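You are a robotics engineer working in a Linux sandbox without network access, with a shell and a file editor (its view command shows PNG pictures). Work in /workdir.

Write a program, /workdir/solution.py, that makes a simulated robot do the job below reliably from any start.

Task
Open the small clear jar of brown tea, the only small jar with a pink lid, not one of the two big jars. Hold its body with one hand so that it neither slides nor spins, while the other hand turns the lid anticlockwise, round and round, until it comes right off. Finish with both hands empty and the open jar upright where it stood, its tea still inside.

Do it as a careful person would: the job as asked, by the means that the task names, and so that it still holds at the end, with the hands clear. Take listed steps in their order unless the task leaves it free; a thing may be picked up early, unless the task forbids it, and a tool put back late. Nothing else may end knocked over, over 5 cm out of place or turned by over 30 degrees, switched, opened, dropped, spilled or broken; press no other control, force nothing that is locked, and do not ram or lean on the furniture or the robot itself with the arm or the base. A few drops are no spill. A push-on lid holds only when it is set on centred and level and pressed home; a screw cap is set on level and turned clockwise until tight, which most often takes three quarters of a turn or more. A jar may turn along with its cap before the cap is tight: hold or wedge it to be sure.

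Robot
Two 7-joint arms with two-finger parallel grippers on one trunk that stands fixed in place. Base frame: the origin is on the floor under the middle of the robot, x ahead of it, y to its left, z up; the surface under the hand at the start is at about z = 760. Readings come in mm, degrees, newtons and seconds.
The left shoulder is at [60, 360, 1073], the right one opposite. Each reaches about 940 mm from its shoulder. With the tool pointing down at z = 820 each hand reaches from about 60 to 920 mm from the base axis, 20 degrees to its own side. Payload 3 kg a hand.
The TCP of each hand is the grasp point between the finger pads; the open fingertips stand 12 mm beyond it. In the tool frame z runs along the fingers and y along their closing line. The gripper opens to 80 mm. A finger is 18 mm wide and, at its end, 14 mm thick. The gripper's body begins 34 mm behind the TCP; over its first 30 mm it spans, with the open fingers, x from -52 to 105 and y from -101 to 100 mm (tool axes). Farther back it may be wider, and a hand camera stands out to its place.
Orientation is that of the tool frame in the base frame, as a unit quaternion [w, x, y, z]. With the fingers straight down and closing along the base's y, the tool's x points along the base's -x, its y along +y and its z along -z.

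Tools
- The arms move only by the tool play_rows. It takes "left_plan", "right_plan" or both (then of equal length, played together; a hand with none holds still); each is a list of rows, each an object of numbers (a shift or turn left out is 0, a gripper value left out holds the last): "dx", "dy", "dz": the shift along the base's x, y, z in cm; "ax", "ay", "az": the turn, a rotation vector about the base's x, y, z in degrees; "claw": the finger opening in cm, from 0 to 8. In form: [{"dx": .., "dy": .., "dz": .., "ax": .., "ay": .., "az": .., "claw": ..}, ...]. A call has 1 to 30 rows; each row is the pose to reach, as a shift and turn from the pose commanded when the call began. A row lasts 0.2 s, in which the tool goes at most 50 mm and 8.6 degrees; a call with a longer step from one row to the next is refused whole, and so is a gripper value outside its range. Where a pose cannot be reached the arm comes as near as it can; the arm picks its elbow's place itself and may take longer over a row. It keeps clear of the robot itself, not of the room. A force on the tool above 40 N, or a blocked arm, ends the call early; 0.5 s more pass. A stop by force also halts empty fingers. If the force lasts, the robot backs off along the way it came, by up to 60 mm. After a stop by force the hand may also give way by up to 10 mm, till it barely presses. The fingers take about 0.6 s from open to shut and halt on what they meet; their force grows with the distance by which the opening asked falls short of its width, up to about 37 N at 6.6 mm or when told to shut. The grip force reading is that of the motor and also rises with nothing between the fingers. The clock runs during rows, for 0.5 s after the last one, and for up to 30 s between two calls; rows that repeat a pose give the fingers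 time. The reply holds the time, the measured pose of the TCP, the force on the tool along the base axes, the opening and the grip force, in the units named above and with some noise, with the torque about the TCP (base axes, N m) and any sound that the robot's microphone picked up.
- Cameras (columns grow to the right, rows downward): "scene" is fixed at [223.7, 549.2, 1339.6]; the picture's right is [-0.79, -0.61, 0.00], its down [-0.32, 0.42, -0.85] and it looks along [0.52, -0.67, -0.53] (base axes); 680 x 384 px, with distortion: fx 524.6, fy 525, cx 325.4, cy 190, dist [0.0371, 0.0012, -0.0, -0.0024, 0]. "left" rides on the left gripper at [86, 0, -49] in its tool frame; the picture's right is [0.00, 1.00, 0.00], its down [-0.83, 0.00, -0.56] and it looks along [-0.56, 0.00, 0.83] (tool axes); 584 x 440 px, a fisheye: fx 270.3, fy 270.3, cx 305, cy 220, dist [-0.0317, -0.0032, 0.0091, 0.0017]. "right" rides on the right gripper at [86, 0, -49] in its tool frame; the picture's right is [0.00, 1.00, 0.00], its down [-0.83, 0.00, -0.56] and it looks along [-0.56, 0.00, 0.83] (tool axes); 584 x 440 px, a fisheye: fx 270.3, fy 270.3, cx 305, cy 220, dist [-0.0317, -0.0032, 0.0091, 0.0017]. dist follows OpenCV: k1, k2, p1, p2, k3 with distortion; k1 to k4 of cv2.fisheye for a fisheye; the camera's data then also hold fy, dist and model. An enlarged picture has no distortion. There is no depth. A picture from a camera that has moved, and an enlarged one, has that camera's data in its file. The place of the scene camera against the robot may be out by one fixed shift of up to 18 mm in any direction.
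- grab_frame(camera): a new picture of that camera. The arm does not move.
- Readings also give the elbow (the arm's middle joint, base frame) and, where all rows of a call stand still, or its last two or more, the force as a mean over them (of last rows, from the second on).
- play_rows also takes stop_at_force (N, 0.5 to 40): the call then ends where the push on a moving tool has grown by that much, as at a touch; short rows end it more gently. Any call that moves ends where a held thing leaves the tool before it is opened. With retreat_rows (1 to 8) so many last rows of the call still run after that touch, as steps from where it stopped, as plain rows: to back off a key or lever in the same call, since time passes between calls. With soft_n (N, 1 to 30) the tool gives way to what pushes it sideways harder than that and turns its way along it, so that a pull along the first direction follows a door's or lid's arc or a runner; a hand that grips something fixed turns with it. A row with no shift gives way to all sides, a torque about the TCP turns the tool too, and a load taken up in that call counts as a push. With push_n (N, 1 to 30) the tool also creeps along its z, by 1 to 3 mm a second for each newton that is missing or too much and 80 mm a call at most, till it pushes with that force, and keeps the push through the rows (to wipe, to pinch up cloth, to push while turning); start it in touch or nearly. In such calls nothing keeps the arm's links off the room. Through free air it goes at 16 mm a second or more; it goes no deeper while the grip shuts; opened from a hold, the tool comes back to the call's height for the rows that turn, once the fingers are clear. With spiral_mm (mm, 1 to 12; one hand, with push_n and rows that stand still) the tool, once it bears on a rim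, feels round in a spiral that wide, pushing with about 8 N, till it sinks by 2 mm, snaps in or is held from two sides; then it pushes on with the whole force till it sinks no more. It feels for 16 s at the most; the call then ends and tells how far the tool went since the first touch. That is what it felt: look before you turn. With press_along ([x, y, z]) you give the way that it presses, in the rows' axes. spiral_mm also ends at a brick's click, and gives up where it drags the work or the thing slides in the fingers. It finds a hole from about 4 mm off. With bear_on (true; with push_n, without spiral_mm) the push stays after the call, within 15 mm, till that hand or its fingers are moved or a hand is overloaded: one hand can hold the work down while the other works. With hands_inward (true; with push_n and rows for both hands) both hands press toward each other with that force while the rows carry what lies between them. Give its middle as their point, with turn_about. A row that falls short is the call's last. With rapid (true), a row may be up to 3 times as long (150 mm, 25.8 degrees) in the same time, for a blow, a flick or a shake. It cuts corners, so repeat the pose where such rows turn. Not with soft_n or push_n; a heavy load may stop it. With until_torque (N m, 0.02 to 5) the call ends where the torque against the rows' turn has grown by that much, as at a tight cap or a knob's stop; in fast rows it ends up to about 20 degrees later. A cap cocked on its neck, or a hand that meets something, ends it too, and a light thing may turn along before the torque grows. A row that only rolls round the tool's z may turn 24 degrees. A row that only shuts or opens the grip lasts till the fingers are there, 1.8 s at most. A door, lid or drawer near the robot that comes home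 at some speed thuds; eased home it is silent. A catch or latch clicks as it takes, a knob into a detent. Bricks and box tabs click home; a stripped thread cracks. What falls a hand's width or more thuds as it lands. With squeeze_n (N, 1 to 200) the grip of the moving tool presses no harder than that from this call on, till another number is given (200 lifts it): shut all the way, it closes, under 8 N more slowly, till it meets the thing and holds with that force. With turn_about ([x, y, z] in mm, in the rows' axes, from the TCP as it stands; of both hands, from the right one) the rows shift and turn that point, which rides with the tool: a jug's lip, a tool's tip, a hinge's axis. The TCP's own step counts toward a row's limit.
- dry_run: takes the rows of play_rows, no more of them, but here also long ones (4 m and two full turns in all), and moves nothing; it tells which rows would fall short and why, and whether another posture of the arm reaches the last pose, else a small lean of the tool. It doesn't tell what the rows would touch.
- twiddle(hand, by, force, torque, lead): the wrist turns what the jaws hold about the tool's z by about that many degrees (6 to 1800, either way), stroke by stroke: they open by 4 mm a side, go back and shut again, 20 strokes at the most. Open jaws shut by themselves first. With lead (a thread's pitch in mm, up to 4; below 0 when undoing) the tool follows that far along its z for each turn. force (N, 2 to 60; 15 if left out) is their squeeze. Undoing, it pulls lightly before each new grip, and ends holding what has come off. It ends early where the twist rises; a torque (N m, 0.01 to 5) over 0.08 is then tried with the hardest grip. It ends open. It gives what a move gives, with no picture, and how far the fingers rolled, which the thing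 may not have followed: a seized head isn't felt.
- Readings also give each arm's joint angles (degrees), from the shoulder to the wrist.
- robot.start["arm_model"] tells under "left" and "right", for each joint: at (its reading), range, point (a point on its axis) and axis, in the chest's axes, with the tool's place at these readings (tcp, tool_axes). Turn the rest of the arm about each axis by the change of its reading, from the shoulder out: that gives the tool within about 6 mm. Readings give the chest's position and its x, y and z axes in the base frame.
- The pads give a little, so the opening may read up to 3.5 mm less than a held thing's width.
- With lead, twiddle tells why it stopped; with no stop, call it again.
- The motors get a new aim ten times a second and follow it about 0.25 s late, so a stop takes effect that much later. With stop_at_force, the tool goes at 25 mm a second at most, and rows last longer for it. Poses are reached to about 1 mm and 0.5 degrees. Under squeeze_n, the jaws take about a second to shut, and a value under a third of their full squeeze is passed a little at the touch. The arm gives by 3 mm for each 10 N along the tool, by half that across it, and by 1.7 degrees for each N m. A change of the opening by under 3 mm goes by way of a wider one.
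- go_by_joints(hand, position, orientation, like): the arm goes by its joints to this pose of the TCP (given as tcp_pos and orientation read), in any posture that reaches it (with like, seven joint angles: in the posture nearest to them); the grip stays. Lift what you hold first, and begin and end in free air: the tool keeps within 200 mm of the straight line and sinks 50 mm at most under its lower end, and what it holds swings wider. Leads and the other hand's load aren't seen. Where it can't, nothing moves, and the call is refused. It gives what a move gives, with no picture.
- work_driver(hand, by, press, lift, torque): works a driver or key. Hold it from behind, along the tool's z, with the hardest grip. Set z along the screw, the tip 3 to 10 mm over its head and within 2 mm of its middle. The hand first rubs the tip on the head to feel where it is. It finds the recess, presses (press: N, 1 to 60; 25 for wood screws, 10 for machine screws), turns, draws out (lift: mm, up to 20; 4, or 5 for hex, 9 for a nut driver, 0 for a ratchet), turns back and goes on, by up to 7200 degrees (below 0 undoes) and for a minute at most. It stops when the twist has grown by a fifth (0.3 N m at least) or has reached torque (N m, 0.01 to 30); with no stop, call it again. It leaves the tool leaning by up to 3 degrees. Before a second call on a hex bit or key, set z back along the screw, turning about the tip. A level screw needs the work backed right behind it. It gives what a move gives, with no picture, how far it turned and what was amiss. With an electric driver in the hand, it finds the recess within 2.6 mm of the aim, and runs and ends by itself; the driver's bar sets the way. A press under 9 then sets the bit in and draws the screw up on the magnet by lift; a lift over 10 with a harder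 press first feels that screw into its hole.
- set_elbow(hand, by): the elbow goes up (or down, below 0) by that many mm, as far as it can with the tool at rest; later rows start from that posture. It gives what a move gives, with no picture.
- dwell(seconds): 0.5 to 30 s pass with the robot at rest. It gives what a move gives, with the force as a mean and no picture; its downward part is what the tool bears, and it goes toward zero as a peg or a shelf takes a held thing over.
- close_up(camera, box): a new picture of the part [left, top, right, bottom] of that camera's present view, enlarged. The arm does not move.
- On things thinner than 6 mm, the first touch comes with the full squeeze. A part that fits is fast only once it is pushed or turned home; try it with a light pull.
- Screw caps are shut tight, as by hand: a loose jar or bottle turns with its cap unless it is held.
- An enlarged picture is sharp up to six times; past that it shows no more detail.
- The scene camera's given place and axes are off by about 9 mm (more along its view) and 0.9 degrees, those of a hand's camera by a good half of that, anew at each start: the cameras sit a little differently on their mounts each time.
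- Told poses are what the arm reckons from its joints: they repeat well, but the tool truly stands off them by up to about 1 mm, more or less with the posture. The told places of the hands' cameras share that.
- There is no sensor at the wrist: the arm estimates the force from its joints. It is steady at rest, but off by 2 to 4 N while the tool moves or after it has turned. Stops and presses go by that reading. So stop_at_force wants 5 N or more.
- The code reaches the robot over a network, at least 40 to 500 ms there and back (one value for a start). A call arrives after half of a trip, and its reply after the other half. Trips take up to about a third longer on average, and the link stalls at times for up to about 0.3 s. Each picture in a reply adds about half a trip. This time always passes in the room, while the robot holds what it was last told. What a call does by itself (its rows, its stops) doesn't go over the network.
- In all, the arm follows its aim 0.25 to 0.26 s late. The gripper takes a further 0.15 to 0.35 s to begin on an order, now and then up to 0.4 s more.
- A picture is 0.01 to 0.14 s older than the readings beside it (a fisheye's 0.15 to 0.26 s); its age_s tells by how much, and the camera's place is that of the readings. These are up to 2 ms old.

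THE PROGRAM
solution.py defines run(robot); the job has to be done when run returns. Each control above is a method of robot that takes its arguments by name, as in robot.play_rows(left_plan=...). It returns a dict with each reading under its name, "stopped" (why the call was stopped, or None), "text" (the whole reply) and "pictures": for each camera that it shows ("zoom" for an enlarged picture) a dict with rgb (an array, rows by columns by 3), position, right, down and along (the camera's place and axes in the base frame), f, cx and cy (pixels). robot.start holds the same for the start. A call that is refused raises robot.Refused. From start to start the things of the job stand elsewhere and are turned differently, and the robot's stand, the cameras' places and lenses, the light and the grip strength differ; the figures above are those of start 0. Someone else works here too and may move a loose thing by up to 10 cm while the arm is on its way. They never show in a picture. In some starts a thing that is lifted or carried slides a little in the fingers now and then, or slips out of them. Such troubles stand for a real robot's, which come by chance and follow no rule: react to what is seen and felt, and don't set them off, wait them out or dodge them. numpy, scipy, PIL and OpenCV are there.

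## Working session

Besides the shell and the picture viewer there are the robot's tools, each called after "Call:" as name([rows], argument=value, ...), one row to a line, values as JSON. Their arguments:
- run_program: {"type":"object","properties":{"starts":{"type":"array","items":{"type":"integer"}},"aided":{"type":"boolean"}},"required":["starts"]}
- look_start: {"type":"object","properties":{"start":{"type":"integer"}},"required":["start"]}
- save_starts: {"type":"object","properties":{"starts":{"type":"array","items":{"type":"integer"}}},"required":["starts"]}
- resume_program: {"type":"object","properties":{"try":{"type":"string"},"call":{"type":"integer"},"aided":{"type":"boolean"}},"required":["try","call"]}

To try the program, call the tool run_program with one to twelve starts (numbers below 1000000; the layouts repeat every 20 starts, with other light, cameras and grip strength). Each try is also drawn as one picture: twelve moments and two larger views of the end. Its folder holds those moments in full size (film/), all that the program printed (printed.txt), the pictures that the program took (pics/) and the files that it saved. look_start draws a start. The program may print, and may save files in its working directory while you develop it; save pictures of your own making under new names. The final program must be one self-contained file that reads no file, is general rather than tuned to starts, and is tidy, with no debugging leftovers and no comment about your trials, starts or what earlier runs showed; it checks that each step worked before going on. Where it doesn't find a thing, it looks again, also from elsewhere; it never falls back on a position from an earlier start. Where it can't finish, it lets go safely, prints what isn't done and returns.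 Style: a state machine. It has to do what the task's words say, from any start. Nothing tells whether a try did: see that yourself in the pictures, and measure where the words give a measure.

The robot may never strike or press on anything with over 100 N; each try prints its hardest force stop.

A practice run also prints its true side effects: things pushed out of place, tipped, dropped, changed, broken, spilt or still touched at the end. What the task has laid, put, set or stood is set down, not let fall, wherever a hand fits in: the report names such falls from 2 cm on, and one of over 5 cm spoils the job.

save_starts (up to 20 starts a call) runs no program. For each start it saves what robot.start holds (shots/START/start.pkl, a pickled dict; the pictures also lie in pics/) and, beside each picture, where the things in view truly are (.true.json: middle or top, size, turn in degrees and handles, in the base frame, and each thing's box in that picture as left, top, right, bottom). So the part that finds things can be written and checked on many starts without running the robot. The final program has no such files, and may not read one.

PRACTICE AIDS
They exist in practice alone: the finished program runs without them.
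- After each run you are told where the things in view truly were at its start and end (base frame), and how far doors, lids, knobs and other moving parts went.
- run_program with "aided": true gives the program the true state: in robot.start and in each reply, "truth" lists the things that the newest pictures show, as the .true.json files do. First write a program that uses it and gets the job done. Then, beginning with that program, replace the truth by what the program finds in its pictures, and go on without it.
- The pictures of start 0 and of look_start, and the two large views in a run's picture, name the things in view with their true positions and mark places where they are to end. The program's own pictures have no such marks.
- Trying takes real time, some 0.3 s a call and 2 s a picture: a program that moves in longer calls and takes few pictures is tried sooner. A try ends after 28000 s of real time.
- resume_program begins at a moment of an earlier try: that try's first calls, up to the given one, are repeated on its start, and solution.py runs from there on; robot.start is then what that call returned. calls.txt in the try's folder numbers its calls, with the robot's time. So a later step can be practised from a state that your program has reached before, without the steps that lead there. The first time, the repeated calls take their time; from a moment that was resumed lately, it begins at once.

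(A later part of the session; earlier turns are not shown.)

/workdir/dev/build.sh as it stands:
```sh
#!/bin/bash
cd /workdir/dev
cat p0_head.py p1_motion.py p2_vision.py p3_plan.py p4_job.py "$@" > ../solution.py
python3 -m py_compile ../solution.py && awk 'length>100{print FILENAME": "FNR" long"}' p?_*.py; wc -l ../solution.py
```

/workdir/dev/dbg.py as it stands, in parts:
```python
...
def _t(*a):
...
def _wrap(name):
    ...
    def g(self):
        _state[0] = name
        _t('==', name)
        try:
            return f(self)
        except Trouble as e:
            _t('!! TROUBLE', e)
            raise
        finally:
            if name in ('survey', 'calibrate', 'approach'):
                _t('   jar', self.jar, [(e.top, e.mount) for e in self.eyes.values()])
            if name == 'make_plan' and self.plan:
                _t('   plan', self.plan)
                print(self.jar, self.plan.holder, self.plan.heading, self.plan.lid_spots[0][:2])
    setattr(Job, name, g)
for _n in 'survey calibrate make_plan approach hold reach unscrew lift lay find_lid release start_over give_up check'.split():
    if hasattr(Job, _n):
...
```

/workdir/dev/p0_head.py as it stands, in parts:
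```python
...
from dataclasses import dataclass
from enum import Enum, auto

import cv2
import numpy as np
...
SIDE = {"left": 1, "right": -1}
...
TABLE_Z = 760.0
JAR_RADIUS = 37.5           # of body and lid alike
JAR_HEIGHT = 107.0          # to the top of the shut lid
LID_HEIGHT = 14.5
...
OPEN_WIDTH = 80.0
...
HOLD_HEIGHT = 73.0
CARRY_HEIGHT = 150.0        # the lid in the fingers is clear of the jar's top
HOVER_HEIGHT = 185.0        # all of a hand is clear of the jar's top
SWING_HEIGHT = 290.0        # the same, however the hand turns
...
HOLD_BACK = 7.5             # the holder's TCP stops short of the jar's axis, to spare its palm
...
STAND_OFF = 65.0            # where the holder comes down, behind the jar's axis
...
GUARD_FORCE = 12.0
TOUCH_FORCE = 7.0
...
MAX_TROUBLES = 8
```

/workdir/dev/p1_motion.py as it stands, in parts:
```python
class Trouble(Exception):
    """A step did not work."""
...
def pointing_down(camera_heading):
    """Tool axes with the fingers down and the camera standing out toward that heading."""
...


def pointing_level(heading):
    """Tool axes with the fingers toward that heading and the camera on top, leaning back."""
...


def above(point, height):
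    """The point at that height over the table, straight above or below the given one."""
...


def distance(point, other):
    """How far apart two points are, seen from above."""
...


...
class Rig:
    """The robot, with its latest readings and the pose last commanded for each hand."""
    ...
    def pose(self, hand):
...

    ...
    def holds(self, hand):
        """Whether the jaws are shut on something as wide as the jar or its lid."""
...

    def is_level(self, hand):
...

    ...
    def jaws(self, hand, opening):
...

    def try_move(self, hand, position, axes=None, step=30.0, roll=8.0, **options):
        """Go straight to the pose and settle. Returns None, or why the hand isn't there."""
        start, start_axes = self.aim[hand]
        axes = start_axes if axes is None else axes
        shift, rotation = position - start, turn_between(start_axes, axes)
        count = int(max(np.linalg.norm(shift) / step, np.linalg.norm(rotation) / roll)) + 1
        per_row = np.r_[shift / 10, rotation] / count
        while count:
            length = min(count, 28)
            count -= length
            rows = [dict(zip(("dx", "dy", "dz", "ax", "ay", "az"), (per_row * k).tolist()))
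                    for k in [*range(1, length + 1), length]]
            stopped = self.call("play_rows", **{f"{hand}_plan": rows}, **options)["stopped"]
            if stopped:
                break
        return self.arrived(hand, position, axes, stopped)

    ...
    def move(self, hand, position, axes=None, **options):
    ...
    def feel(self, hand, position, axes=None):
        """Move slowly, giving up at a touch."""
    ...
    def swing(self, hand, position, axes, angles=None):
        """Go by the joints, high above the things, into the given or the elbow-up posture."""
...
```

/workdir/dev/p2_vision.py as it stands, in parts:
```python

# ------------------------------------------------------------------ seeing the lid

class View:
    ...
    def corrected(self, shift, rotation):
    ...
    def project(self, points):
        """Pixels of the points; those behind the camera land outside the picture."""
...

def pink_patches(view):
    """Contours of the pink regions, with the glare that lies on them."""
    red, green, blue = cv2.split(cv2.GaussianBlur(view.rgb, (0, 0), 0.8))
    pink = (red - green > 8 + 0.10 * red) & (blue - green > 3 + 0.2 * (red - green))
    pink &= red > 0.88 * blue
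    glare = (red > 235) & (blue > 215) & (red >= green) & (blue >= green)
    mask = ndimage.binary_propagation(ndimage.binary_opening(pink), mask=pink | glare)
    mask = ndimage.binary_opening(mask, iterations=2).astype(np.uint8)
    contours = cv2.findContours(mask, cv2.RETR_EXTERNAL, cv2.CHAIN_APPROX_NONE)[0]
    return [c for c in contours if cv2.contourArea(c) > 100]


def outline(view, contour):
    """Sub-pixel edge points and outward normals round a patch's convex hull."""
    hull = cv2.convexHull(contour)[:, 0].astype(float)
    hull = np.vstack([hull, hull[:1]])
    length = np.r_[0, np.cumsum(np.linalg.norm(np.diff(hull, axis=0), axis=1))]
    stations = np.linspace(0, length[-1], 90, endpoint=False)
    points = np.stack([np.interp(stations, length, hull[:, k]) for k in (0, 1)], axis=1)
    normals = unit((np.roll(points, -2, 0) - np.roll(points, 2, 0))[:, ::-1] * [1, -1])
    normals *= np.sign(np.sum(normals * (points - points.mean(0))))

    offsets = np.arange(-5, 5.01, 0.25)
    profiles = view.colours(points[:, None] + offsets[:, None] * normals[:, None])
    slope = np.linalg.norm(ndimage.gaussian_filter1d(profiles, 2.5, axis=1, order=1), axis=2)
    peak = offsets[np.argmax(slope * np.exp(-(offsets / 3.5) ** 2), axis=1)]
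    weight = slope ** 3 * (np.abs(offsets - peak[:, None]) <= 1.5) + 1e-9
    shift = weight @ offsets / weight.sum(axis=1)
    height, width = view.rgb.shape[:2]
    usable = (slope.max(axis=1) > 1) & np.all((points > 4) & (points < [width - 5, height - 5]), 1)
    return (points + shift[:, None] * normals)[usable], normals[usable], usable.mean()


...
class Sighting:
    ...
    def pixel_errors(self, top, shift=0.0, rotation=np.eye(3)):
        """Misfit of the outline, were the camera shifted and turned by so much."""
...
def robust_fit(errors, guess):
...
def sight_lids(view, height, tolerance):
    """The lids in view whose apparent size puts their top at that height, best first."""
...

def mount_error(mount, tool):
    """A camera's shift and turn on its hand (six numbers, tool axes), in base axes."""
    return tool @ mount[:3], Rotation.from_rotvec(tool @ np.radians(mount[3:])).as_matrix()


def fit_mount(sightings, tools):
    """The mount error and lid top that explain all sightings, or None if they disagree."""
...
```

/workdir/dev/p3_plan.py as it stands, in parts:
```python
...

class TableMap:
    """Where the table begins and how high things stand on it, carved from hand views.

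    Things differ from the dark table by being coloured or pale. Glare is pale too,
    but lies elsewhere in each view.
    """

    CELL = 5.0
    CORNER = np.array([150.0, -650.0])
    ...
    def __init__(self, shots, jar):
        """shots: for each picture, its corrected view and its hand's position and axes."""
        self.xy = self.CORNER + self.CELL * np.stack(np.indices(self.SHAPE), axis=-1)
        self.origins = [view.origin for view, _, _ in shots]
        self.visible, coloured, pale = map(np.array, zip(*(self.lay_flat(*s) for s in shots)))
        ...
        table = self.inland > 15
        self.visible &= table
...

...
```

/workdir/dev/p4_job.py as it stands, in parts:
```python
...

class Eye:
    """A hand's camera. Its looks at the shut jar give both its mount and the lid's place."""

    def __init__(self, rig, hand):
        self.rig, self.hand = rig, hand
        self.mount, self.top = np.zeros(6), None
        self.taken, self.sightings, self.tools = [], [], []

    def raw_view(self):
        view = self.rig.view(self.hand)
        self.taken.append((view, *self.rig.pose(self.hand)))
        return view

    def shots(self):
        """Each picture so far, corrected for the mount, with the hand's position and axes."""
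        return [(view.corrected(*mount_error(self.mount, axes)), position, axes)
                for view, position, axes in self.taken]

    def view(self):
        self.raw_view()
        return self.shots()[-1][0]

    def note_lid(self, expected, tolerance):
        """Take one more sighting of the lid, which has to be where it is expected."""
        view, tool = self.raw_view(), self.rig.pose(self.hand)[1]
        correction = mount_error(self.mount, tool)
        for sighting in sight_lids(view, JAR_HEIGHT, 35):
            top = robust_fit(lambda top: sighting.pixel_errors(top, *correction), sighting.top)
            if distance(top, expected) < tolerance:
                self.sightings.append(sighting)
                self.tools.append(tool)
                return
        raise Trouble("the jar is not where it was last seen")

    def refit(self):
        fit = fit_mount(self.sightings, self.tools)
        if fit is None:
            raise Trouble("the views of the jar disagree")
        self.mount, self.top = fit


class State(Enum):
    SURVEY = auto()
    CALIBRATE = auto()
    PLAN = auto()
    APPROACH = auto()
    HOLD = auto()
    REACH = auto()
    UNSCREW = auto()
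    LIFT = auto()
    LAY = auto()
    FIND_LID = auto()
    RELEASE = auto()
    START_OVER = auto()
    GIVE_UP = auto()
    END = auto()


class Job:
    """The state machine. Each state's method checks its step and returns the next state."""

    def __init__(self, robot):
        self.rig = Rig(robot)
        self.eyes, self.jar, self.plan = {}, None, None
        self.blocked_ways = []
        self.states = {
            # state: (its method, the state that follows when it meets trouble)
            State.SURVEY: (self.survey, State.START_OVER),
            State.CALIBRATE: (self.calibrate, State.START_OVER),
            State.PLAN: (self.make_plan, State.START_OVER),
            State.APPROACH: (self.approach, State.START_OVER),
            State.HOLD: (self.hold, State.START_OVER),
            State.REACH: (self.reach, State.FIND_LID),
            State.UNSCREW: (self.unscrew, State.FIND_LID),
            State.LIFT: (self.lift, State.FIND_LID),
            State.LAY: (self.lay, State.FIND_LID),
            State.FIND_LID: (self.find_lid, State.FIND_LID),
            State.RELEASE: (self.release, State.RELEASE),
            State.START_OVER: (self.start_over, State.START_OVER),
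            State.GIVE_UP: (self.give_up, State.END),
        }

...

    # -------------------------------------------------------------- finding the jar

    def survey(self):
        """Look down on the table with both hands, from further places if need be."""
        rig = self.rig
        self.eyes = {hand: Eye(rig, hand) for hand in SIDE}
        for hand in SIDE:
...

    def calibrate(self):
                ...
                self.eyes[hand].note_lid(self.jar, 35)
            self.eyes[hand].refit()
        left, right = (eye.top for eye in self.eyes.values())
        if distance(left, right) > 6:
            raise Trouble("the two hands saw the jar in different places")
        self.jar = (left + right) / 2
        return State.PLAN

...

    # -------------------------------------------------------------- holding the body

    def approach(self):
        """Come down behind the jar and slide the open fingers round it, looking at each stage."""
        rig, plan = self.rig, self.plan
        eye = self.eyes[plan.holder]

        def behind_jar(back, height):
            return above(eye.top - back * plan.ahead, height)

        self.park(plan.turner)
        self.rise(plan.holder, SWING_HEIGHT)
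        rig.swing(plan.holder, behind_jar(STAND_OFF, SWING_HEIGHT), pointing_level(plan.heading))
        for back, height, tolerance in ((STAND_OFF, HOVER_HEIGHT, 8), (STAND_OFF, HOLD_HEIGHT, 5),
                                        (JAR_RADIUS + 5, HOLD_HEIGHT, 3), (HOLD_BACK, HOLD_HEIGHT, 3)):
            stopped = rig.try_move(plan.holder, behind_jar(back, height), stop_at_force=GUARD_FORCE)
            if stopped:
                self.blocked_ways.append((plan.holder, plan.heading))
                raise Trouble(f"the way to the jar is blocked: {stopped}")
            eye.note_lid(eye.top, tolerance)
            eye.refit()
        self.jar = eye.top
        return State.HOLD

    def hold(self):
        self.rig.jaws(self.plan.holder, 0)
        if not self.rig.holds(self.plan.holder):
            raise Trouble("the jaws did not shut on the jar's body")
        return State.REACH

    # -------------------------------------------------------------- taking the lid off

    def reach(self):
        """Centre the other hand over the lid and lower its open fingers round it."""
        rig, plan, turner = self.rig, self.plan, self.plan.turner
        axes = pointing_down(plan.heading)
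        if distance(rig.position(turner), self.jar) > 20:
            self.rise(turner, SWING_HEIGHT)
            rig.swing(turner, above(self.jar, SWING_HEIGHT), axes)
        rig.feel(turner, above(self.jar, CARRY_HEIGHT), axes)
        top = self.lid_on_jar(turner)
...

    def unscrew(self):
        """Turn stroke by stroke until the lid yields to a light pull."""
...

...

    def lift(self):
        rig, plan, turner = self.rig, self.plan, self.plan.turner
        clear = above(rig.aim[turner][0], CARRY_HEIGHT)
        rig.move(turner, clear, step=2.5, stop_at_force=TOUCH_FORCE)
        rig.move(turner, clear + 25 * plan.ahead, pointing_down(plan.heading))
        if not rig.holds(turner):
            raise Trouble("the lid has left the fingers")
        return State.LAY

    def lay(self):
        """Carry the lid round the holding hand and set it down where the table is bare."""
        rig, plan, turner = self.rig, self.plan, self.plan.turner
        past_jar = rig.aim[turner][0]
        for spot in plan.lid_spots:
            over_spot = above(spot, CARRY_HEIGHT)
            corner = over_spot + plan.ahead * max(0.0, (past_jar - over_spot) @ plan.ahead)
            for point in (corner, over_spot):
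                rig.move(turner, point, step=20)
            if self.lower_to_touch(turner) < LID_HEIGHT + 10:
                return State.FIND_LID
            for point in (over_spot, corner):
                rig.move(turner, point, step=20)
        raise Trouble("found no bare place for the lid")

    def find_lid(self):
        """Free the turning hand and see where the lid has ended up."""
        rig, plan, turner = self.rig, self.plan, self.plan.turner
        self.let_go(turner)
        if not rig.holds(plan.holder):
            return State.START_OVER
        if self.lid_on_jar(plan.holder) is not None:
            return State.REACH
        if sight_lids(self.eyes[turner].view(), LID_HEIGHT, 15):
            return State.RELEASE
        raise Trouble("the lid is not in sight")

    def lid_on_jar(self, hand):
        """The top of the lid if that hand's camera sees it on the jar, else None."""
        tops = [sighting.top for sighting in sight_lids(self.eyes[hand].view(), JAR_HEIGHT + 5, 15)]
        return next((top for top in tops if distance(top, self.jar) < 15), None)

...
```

View /tmp/a.jpg

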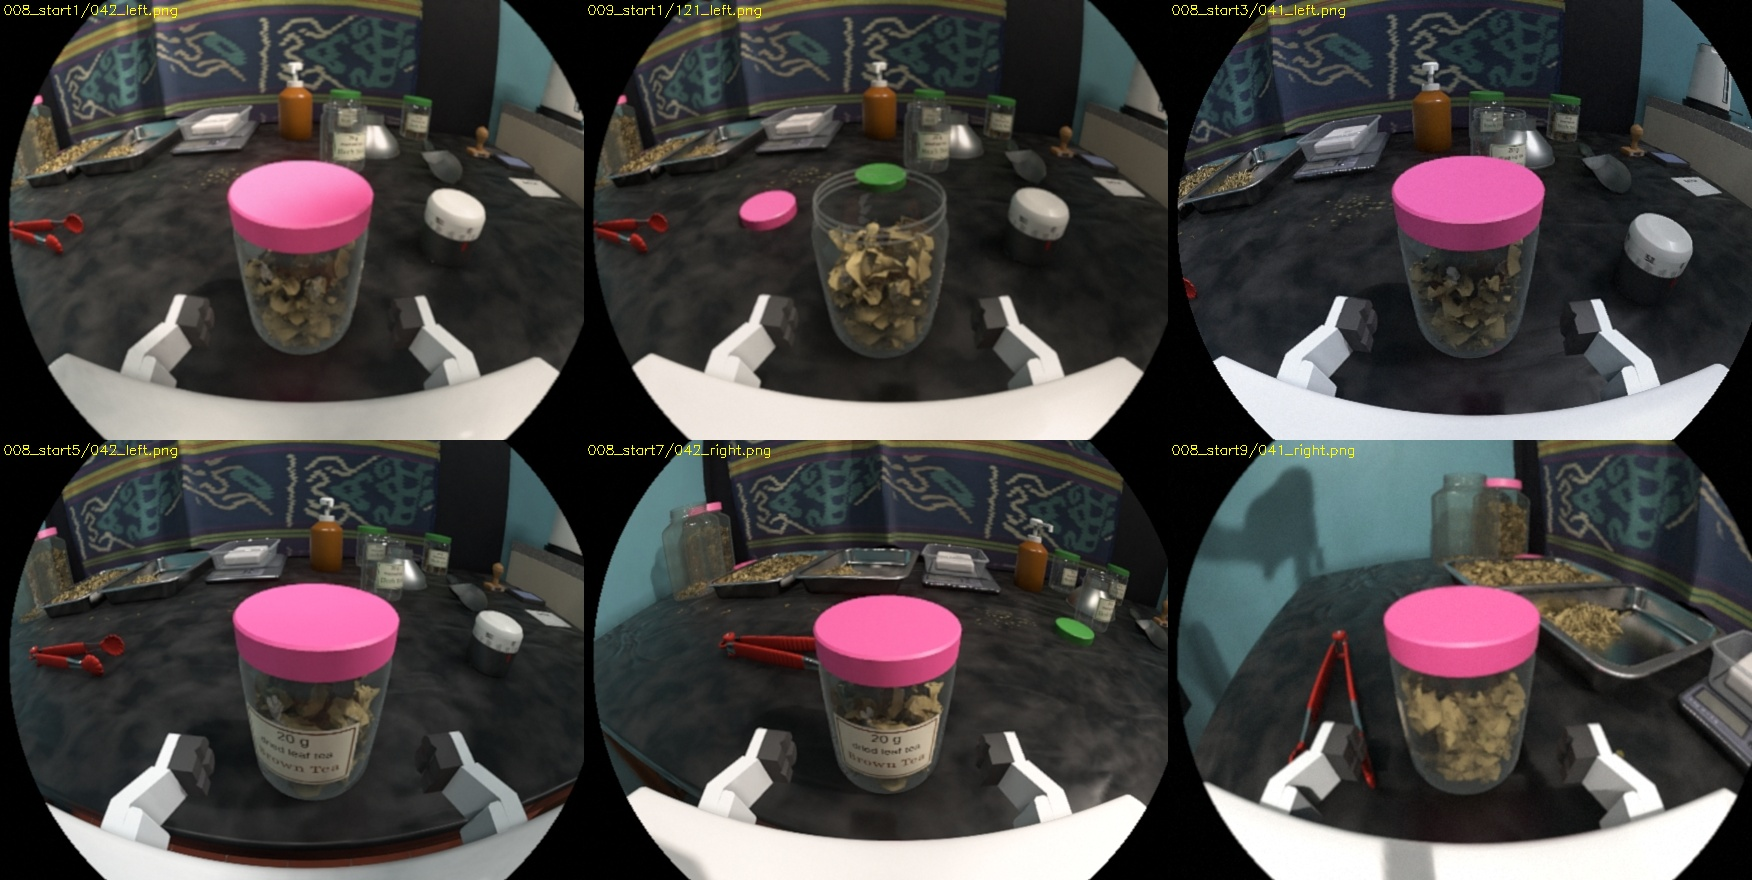

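```bash
cd /workdir/dev && python3 - <<'EOF'
s=open('p2_vision.py').read()
old=s[s.index("def pink_patches(view):"):s.index("def outline(")]
new='''def pink_mask(view):
    """The pink pixels, with the glare that lies among them."""
    red, green, blue = cv2.split(cv2.GaussianBlur(view.rgb, (0, 0), 0.8))
    pink = (red - green > 8 + 0.10 * red) & (blue - green > 3 + 0.2 * (red - green))
    pink &= red > 0.88 * blue
    glare = (red > 235) & (blue > 215) & (red >= green) & (blue >= green)
    mask = ndimage.binary_propagation(ndimage.binary_opening(pink), mask=pink | glare)
    return ndimage.binary_opening(mask, iterations=2).astype(np.uint8)


def pink_patches(view):
    contours = cv2.findContours(pink_mask(view), cv2.RETR_EXTERNAL, cv2.CHAIN_APPROX_NONE)[0]
    return [contour for contour in contours if cv2.contourArea(contour) > 100]


'''
s=s.replace(old,new)
s=s.replace('''def mount_error(mount, tool):''','''def mouth_is_covered(view, jar):
    """Whether much of the jar's mouth looks pink."""
    grid = np.mgrid[-24:25:6, -24:25:6, 0:1].reshape(3, -1).T
    columns, rows = view.project(above(jar, JAR_HEIGHT) + grid).T
    return ndimage.map_coordinates(pink_mask(view), [rows, columns], order=0).mean() > 0.4


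def body_likeness(before, after, jar):
    """How well the jar's foot and its tea match in two views from one place, up to 1."""
    def around_foot(view, size):
        middle = view.project(above(jar, 15))[0]
        shades = cv2.GaussianBlur(np.sqrt(view.rgb[..., 0]), (0, 0), 1.5)
        return cv2.getRectSubPix(shades, size, tuple(middle))

    return cv2.matchTemplate(around_foot(after, (130, 84)), around_foot(before, (100, 64)),
                             cv2.TM_CCOEFF_NORMED).max()


def mount_error(mount, tool):''')
s=s.replace("# ------------------------------------------------------------------ seeing the lid","# ------------------------------------------------------------------ seeing the jar")
open('p2_vision.py','w').write(s)

s=open('p1_motion.py').read()
s=s.replace('''        count = int(max(np.linalg.norm(shift) / step, np.linalg.norm(rotation) / roll)) + 1
        per_row''','''        if np.allclose([shift, rotation], 0, atol=0.01):
            return None
        count = int(max(np.linalg.norm(shift) / step, np.linalg.norm(rotation) / roll)) + 1
        per_row''')
open('p1_motion.py','w').write(s)

s=open('p4_job.py').read()
head=s[:s.index("class State(Enum):")]
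body='''class State(Enum):
    SURVEY = auto()
    CALIBRATE = auto()
    PLAN = auto()
    APPROACH = auto()
    HOLD = auto()
    REACH = auto()
    UNSCREW = auto()
    LIFT = auto()
    LAY = auto()
    FIND_LID = auto()
    RELEASE = auto()
    START_OVER = auto()
    WITHDRAW = auto()
    END = auto()


class Job:
    """The state machine. Each state's method checks its step and returns the next state."""

    def __init__(self, robot):
        self.rig = Rig(robot)
        self.eyes, self.jar, self.plan = {}, None, None
        self.blocked_ways = []
        self.view_before_hold = None
        self.done = {"lid taken off": False, "lid laid down": False, "jar left standing": False}
        self.states = {
            # state: (its method, the state that follows when it meets trouble)
            State.SURVEY: (self.survey, State.START_OVER),
            State.CALIBRATE: (self.calibrate, State.START_OVER),
            State.PLAN: (self.make_plan, State.START_OVER),
            State.APPROACH: (self.approach, State.START_OVER),
            State.HOLD: (self.hold, State.START_OVER),
            State.REACH: (self.reach, State.FIND_LID),
            State.UNSCREW: (self.unscrew, State.FIND_LID),
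            State.LIFT: (self.lift, State.FIND_LID),
            State.LAY: (self.lay, State.FIND_LID),
            State.FIND_LID: (self.find_lid, State.FIND_LID),
            State.RELEASE: (self.release, State.RELEASE),
            State.START_OVER: (self.start_over, State.START_OVER),
            State.WITHDRAW: (self.withdraw, State.END),
        }

    def run(self):
        state, troubles = State.SURVEY, 0
        while state is not State.END:
            step, after_trouble = self.states[state]
            try:
                state = step()
            except Trouble as trouble:
                print(f"{state.name}: {trouble}")
                troubles += 1
                state = State.WITHDRAW if troubles == MAX_TROUBLES else after_trouble
        missing = [item for item, done in self.done.items() if not done]
        print(f"Not done: {', '.join(missing)}." if missing else f"Done: {', '.join(self.done)}.")

''' + s[s.index("    # -------------------------------------------------------------- finding the jar"):s.index("    # -------------------------------------------------------------- holding the body")] + '''    # -------------------------------------------------------------- holding the body

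    def approach(self):
        """Come down behind the jar and slide the open fingers round it, looking at each stage."""
        rig, plan = self.rig, self.plan
        eye = self.eyes[plan.holder]

        def advance(back, height, tolerance):
            goal = self.behind_jar(back, height)
            stopped = rig.try_move(plan.holder, goal, stop_at_force=GUARD_FORCE)
            if stopped:
                self.blocked_ways.append((plan.holder, plan.heading))
                raise Trouble(f"the way to the jar is blocked: {stopped}")
            eye.note_lid(self.jar, tolerance)
            self.jar = eye.refit()

        self.park(plan.turner)
        self.rise(plan.holder)
        rig.swing(plan.holder, self.behind_jar(STAND_OFF, SWING_HEIGHT),
                  pointing_level(plan.heading))
        advance(STAND_OFF, HOVER_HEIGHT, 8)
        advance(STAND_OFF, HOLD_HEIGHT, 5)
        self.view_before_hold = eye.shots()[-1].view
        advance(JAR_RADIUS + 5, HOLD_HEIGHT, 3)
        advance(HOLD_BACK, HOLD_HEIGHT, 3)
        return State.HOLD

    def hold(self):
        self.rig.jaws(self.plan.holder, 0)
        if not self.rig.holds(self.plan.holder):
            raise Trouble("the jaws did not shut on the jar's body")
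        return State.REACH

    # -------------------------------------------------------------- taking the lid off

    def reach(self):
        """Centre the other hand over the lid and lower its open fingers round it."""
        rig, turner = self.rig, self.plan.turner
        axes = pointing_down(self.plan.heading)
        self.rise(turner)
        rig.swing(turner, above(self.jar, SWING_HEIGHT), axes)
        rig.feel(turner, above(self.jar, CARRY_HEIGHT))
        tops = [sighting.top for sighting in sight_lids(self.eyes[turner].view(), JAR_HEIGHT, 20)
                if distance(sighting.top, self.jar) < 15]
        if not tops:
            raise Trouble("the turning hand does not see the lid on the jar")
        lid_height = max(tops[0][2] - TABLE_Z, JAR_HEIGHT)
        rig.feel(turner, above(tops[0], lid_height + 18))
        rig.feel(turner, above(tops[0], lid_height - 1))
        return State.UNSCREW

''' + s[s.index("    def unscrew(self):"):s.index("    def lift(self):")] + '''    def lift(self):
        rig, turner = self.rig, self.plan.turner
        rig.move(turner, above(rig.aim[turner][0], CARRY_HEIGHT), step=2.5,
                 stop_at_force=TOUCH_FORCE)
        if not rig.holds(turner):
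            raise Trouble("the lid has left the fingers")
        return State.LAY

    def lay(self):
        """Carry the lid round the holding hand and set it down where the table is bare."""
        rig, plan, turner = self.rig, self.plan, self.plan.turner

        def past_holder(point):
            return point + plan.ahead * max(0.0, 25 - (point - self.jar) @ plan.ahead)

        here = above(rig.aim[turner][0], CARRY_HEIGHT)
        there = above(plan.lid_spots.pop(0), CARRY_HEIGHT)
        rig.move(turner, here, step=20)
        for point in (past_holder(here), past_holder(there), there):
            rig.move(turner, point, pointing_down(plan.heading), step=20)
        self.lower_to_touch(turner)
        if rig.position(turner)[2] > TABLE_Z + LID_HEIGHT + 12:
            raise Trouble("the lid met something above the table")
        self.let_go(turner)
        return State.FIND_LID

    def find_lid(self):
        """Go on according to where the lid is: in the hand, on the jar or on the table."""
        rig, plan, turner = self.rig, self.plan, self.plan.turner
        if self.carries_lid(turner) and plan.lid_spots:
            return State.LAY
        self.free(turner)
        if not rig.holds(plan.holder):
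            return State.START_OVER
        if mouth_is_covered(self.eyes[plan.holder].view(), self.jar):
            return State.REACH
        self.done["lid taken off"] = True
        for lookout in (rig.aim[turner][0], above(self.jar, SWING_HEIGHT)):
            rig.move(turner, lookout)
            if sight_lids(self.eyes[turner].view(), LID_HEIGHT, 20):
                self.done["lid laid down"] = True
                break
        return State.RELEASE

    # -------------------------------------------------------------- letting go

    def release(self):
        """Leave the jar, and see that it stands as it did before it was held."""
        self.let_go(self.plan.holder)
        view = self.eyes[self.plan.holder].view()
        self.done["jar left standing"] = body_likeness(self.view_before_hold, view, self.jar) > 0.6
        return State.WITHDRAW

    def withdraw(self):
        for hand in sorted(SIDE, key=self.rig.is_level):
            self.free(hand)
        return State.END

    def start_over(self):
        for hand in sorted(SIDE, key=self.rig.is_level):
            self.free(hand)
            self.park(hand)
        return State.SURVEY

    # -------------------------------------------------------------- shared by the states

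    def behind_jar(self, back, height):
        return above(self.jar - back * self.plan.ahead, height)

    def carries_lid(self, hand):
        rig = self.rig
        return (rig.holds(hand) and not rig.is_level(hand)
                and np.linalg.norm(rig.position(hand) - self.jar) > 20)

    def rise(self, hand):
        position = self.rig.aim[hand][0]
        if position[2] < TABLE_Z + SWING_HEIGHT:
            self.rig.move(hand, above(position, SWING_HEIGHT), step=20)

    def park(self, hand):
        travel = self.rig.swing if self.rig.is_level(hand) else self.rig.move
        travel(hand, above((400, SIDE[hand] * 480), 340), pointing_down(180))

    def lower_to_touch(self, hand):
        spot = self.rig.aim[hand][0]
        for height, step in ((LID_HEIGHT + 15, 10), (LID_HEIGHT - 8, 1.5)):
            if self.rig.try_move(hand, above(spot, height), step=step, stop_at_force=TOUCH_FORCE):
                return
        raise Trouble("there is nothing under the lid")

    def let_go(self, hand):
        """Open the jaws and draw the fingers back, haltingly so that nothing is dragged along."""
        rig = self.rig
        (position, axes), held = rig.aim[hand], rig.holds(hand)
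        rig.jaws(hand, OPEN_WIDTH)
        if held:
            for back in np.arange(2.0, 17.0, 2.0):
                rig.move(hand, position - back * axes[:, 2])
        height = position[2] - TABLE_Z
        if rig.is_level(hand) and height < HOVER_HEIGHT:
            rig.move(hand, self.behind_jar(STAND_OFF, height), step=6)

    def free(self, hand):
        """Set down what the hand carries, let go and rise clear of everything."""
        if self.carries_lid(hand):
            self.lower_to_touch(hand)
        self.let_go(hand)
        self.rise(hand)


def run(robot):
    Job(robot).run()
'''
s=head+body
old=s[s.index("class Eye:"):s.index("class State(Enum):")]
new='''class Eye:
    """A hand's camera. Its looks at the shut jar give both its mount and the lid's place."""

    def __init__(self, rig, hand):
        self.rig, self.hand = rig, hand
        self.mount = np.zeros(6)
        self.raw_shots, self.sightings, self.tools = [], [], []

    def raw_view(self):
        view = self.rig.view(self.hand)
        self.raw_shots.append(Shot(view, *self.rig.pose(self.hand)))
        return view

    def shots(self):
        """The pictures so far, corrected for the mount."""
        return [Shot(view.corrected(*mount_error(self.mount, axes)), position, axes)
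                for view, position, axes in self.raw_shots]

    def view(self):
        self.raw_view()
        return self.shots()[-1].view

    def note_lid(self, expected, tolerance):
        """Take one more sighting of the lid, which has to be where it is expected."""
        view, tool = self.raw_view(), self.rig.pose(self.hand)[1]
        correction = mount_error(self.mount, tool)
        for sighting in sight_lids(view, JAR_HEIGHT, 35):
            top = robust_fit(lambda top: sighting.pixel_errors(top, *correction), sighting.top)
            if distance(top, expected) < tolerance:
                self.sightings.append(sighting)
                self.tools.append(tool)
                return
        raise Trouble("the jar is not where it was last seen")

    def refit(self):
        """Update the mount from all sightings, and return the middle of the lid's top."""
        fit = fit_mount(self.sightings, self.tools)
        if fit is None:
            raise Trouble("the views of the jar disagree")
        self.mount, top = fit
        return top


'''
s=s.replace(old,new)
s=s.replace('''        rig = self.rig
        for hand in sorted(SIDE, key=lambda hand: -SIDE[hand] * self.jar[1]):''','''        rig, tops = self.rig, []
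        for hand in sorted(SIDE, key=lambda hand: -SIDE[hand] * self.jar[1]):''')
s=s.replace('''            self.eyes[hand].refit()
        left, right = (eye.top for eye in self.eyes.values())
        if distance(left, right) > 6:
            raise Trouble("the two hands saw the jar in different places")
        self.jar = (left + right) / 2
''','''            tops.append(self.eyes[hand].refit())
        if distance(*tops) > 6:
            raise Trouble("the two hands saw the jar in different places")
        self.jar = np.mean(tops, axis=0)
''')
open('p4_job.py','w').write(s)

s=open('p3_plan.py').read()
s=s.replace('''class TableMap:''','''class Shot(NamedTuple):
    """A hand camera's view, with the pose of its hand."""

    view: View
    position: np.ndarray
    axes: np.ndarray


class TableMap:''')
s=s.replace('''        """shots: for each picture, its corrected view and its hand's position and axes."""
''','')
s=s.replace("[view.origin for view, _, _ in shots]","[shot.view.origin for shot in shots]")
open('p3_plan.py','w').write(s)
s=open('p0_head.py').read()
s=s.replace("from enum import Enum, auto\n","from enum import Enum, auto\nfrom typing import NamedTuple\n")
open('p0_head.py','w').write(s)
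s=open('dbg.py').read()
s=s.replace("[(e.top, e.mount) for e","[e.mount for e").replace("give_up check","withdraw")
s+='''_bl = body_likeness
def body_likeness(*a):
    v = _bl(*a); _t('   likeness', v); return v
'''
open('dbg.py','w').write(s)
EOF
./build.sh dbg.py; python3 -m pyflakes ../solution.py 2>/dev/null | head
```

```text
1040 ../solution.py
```

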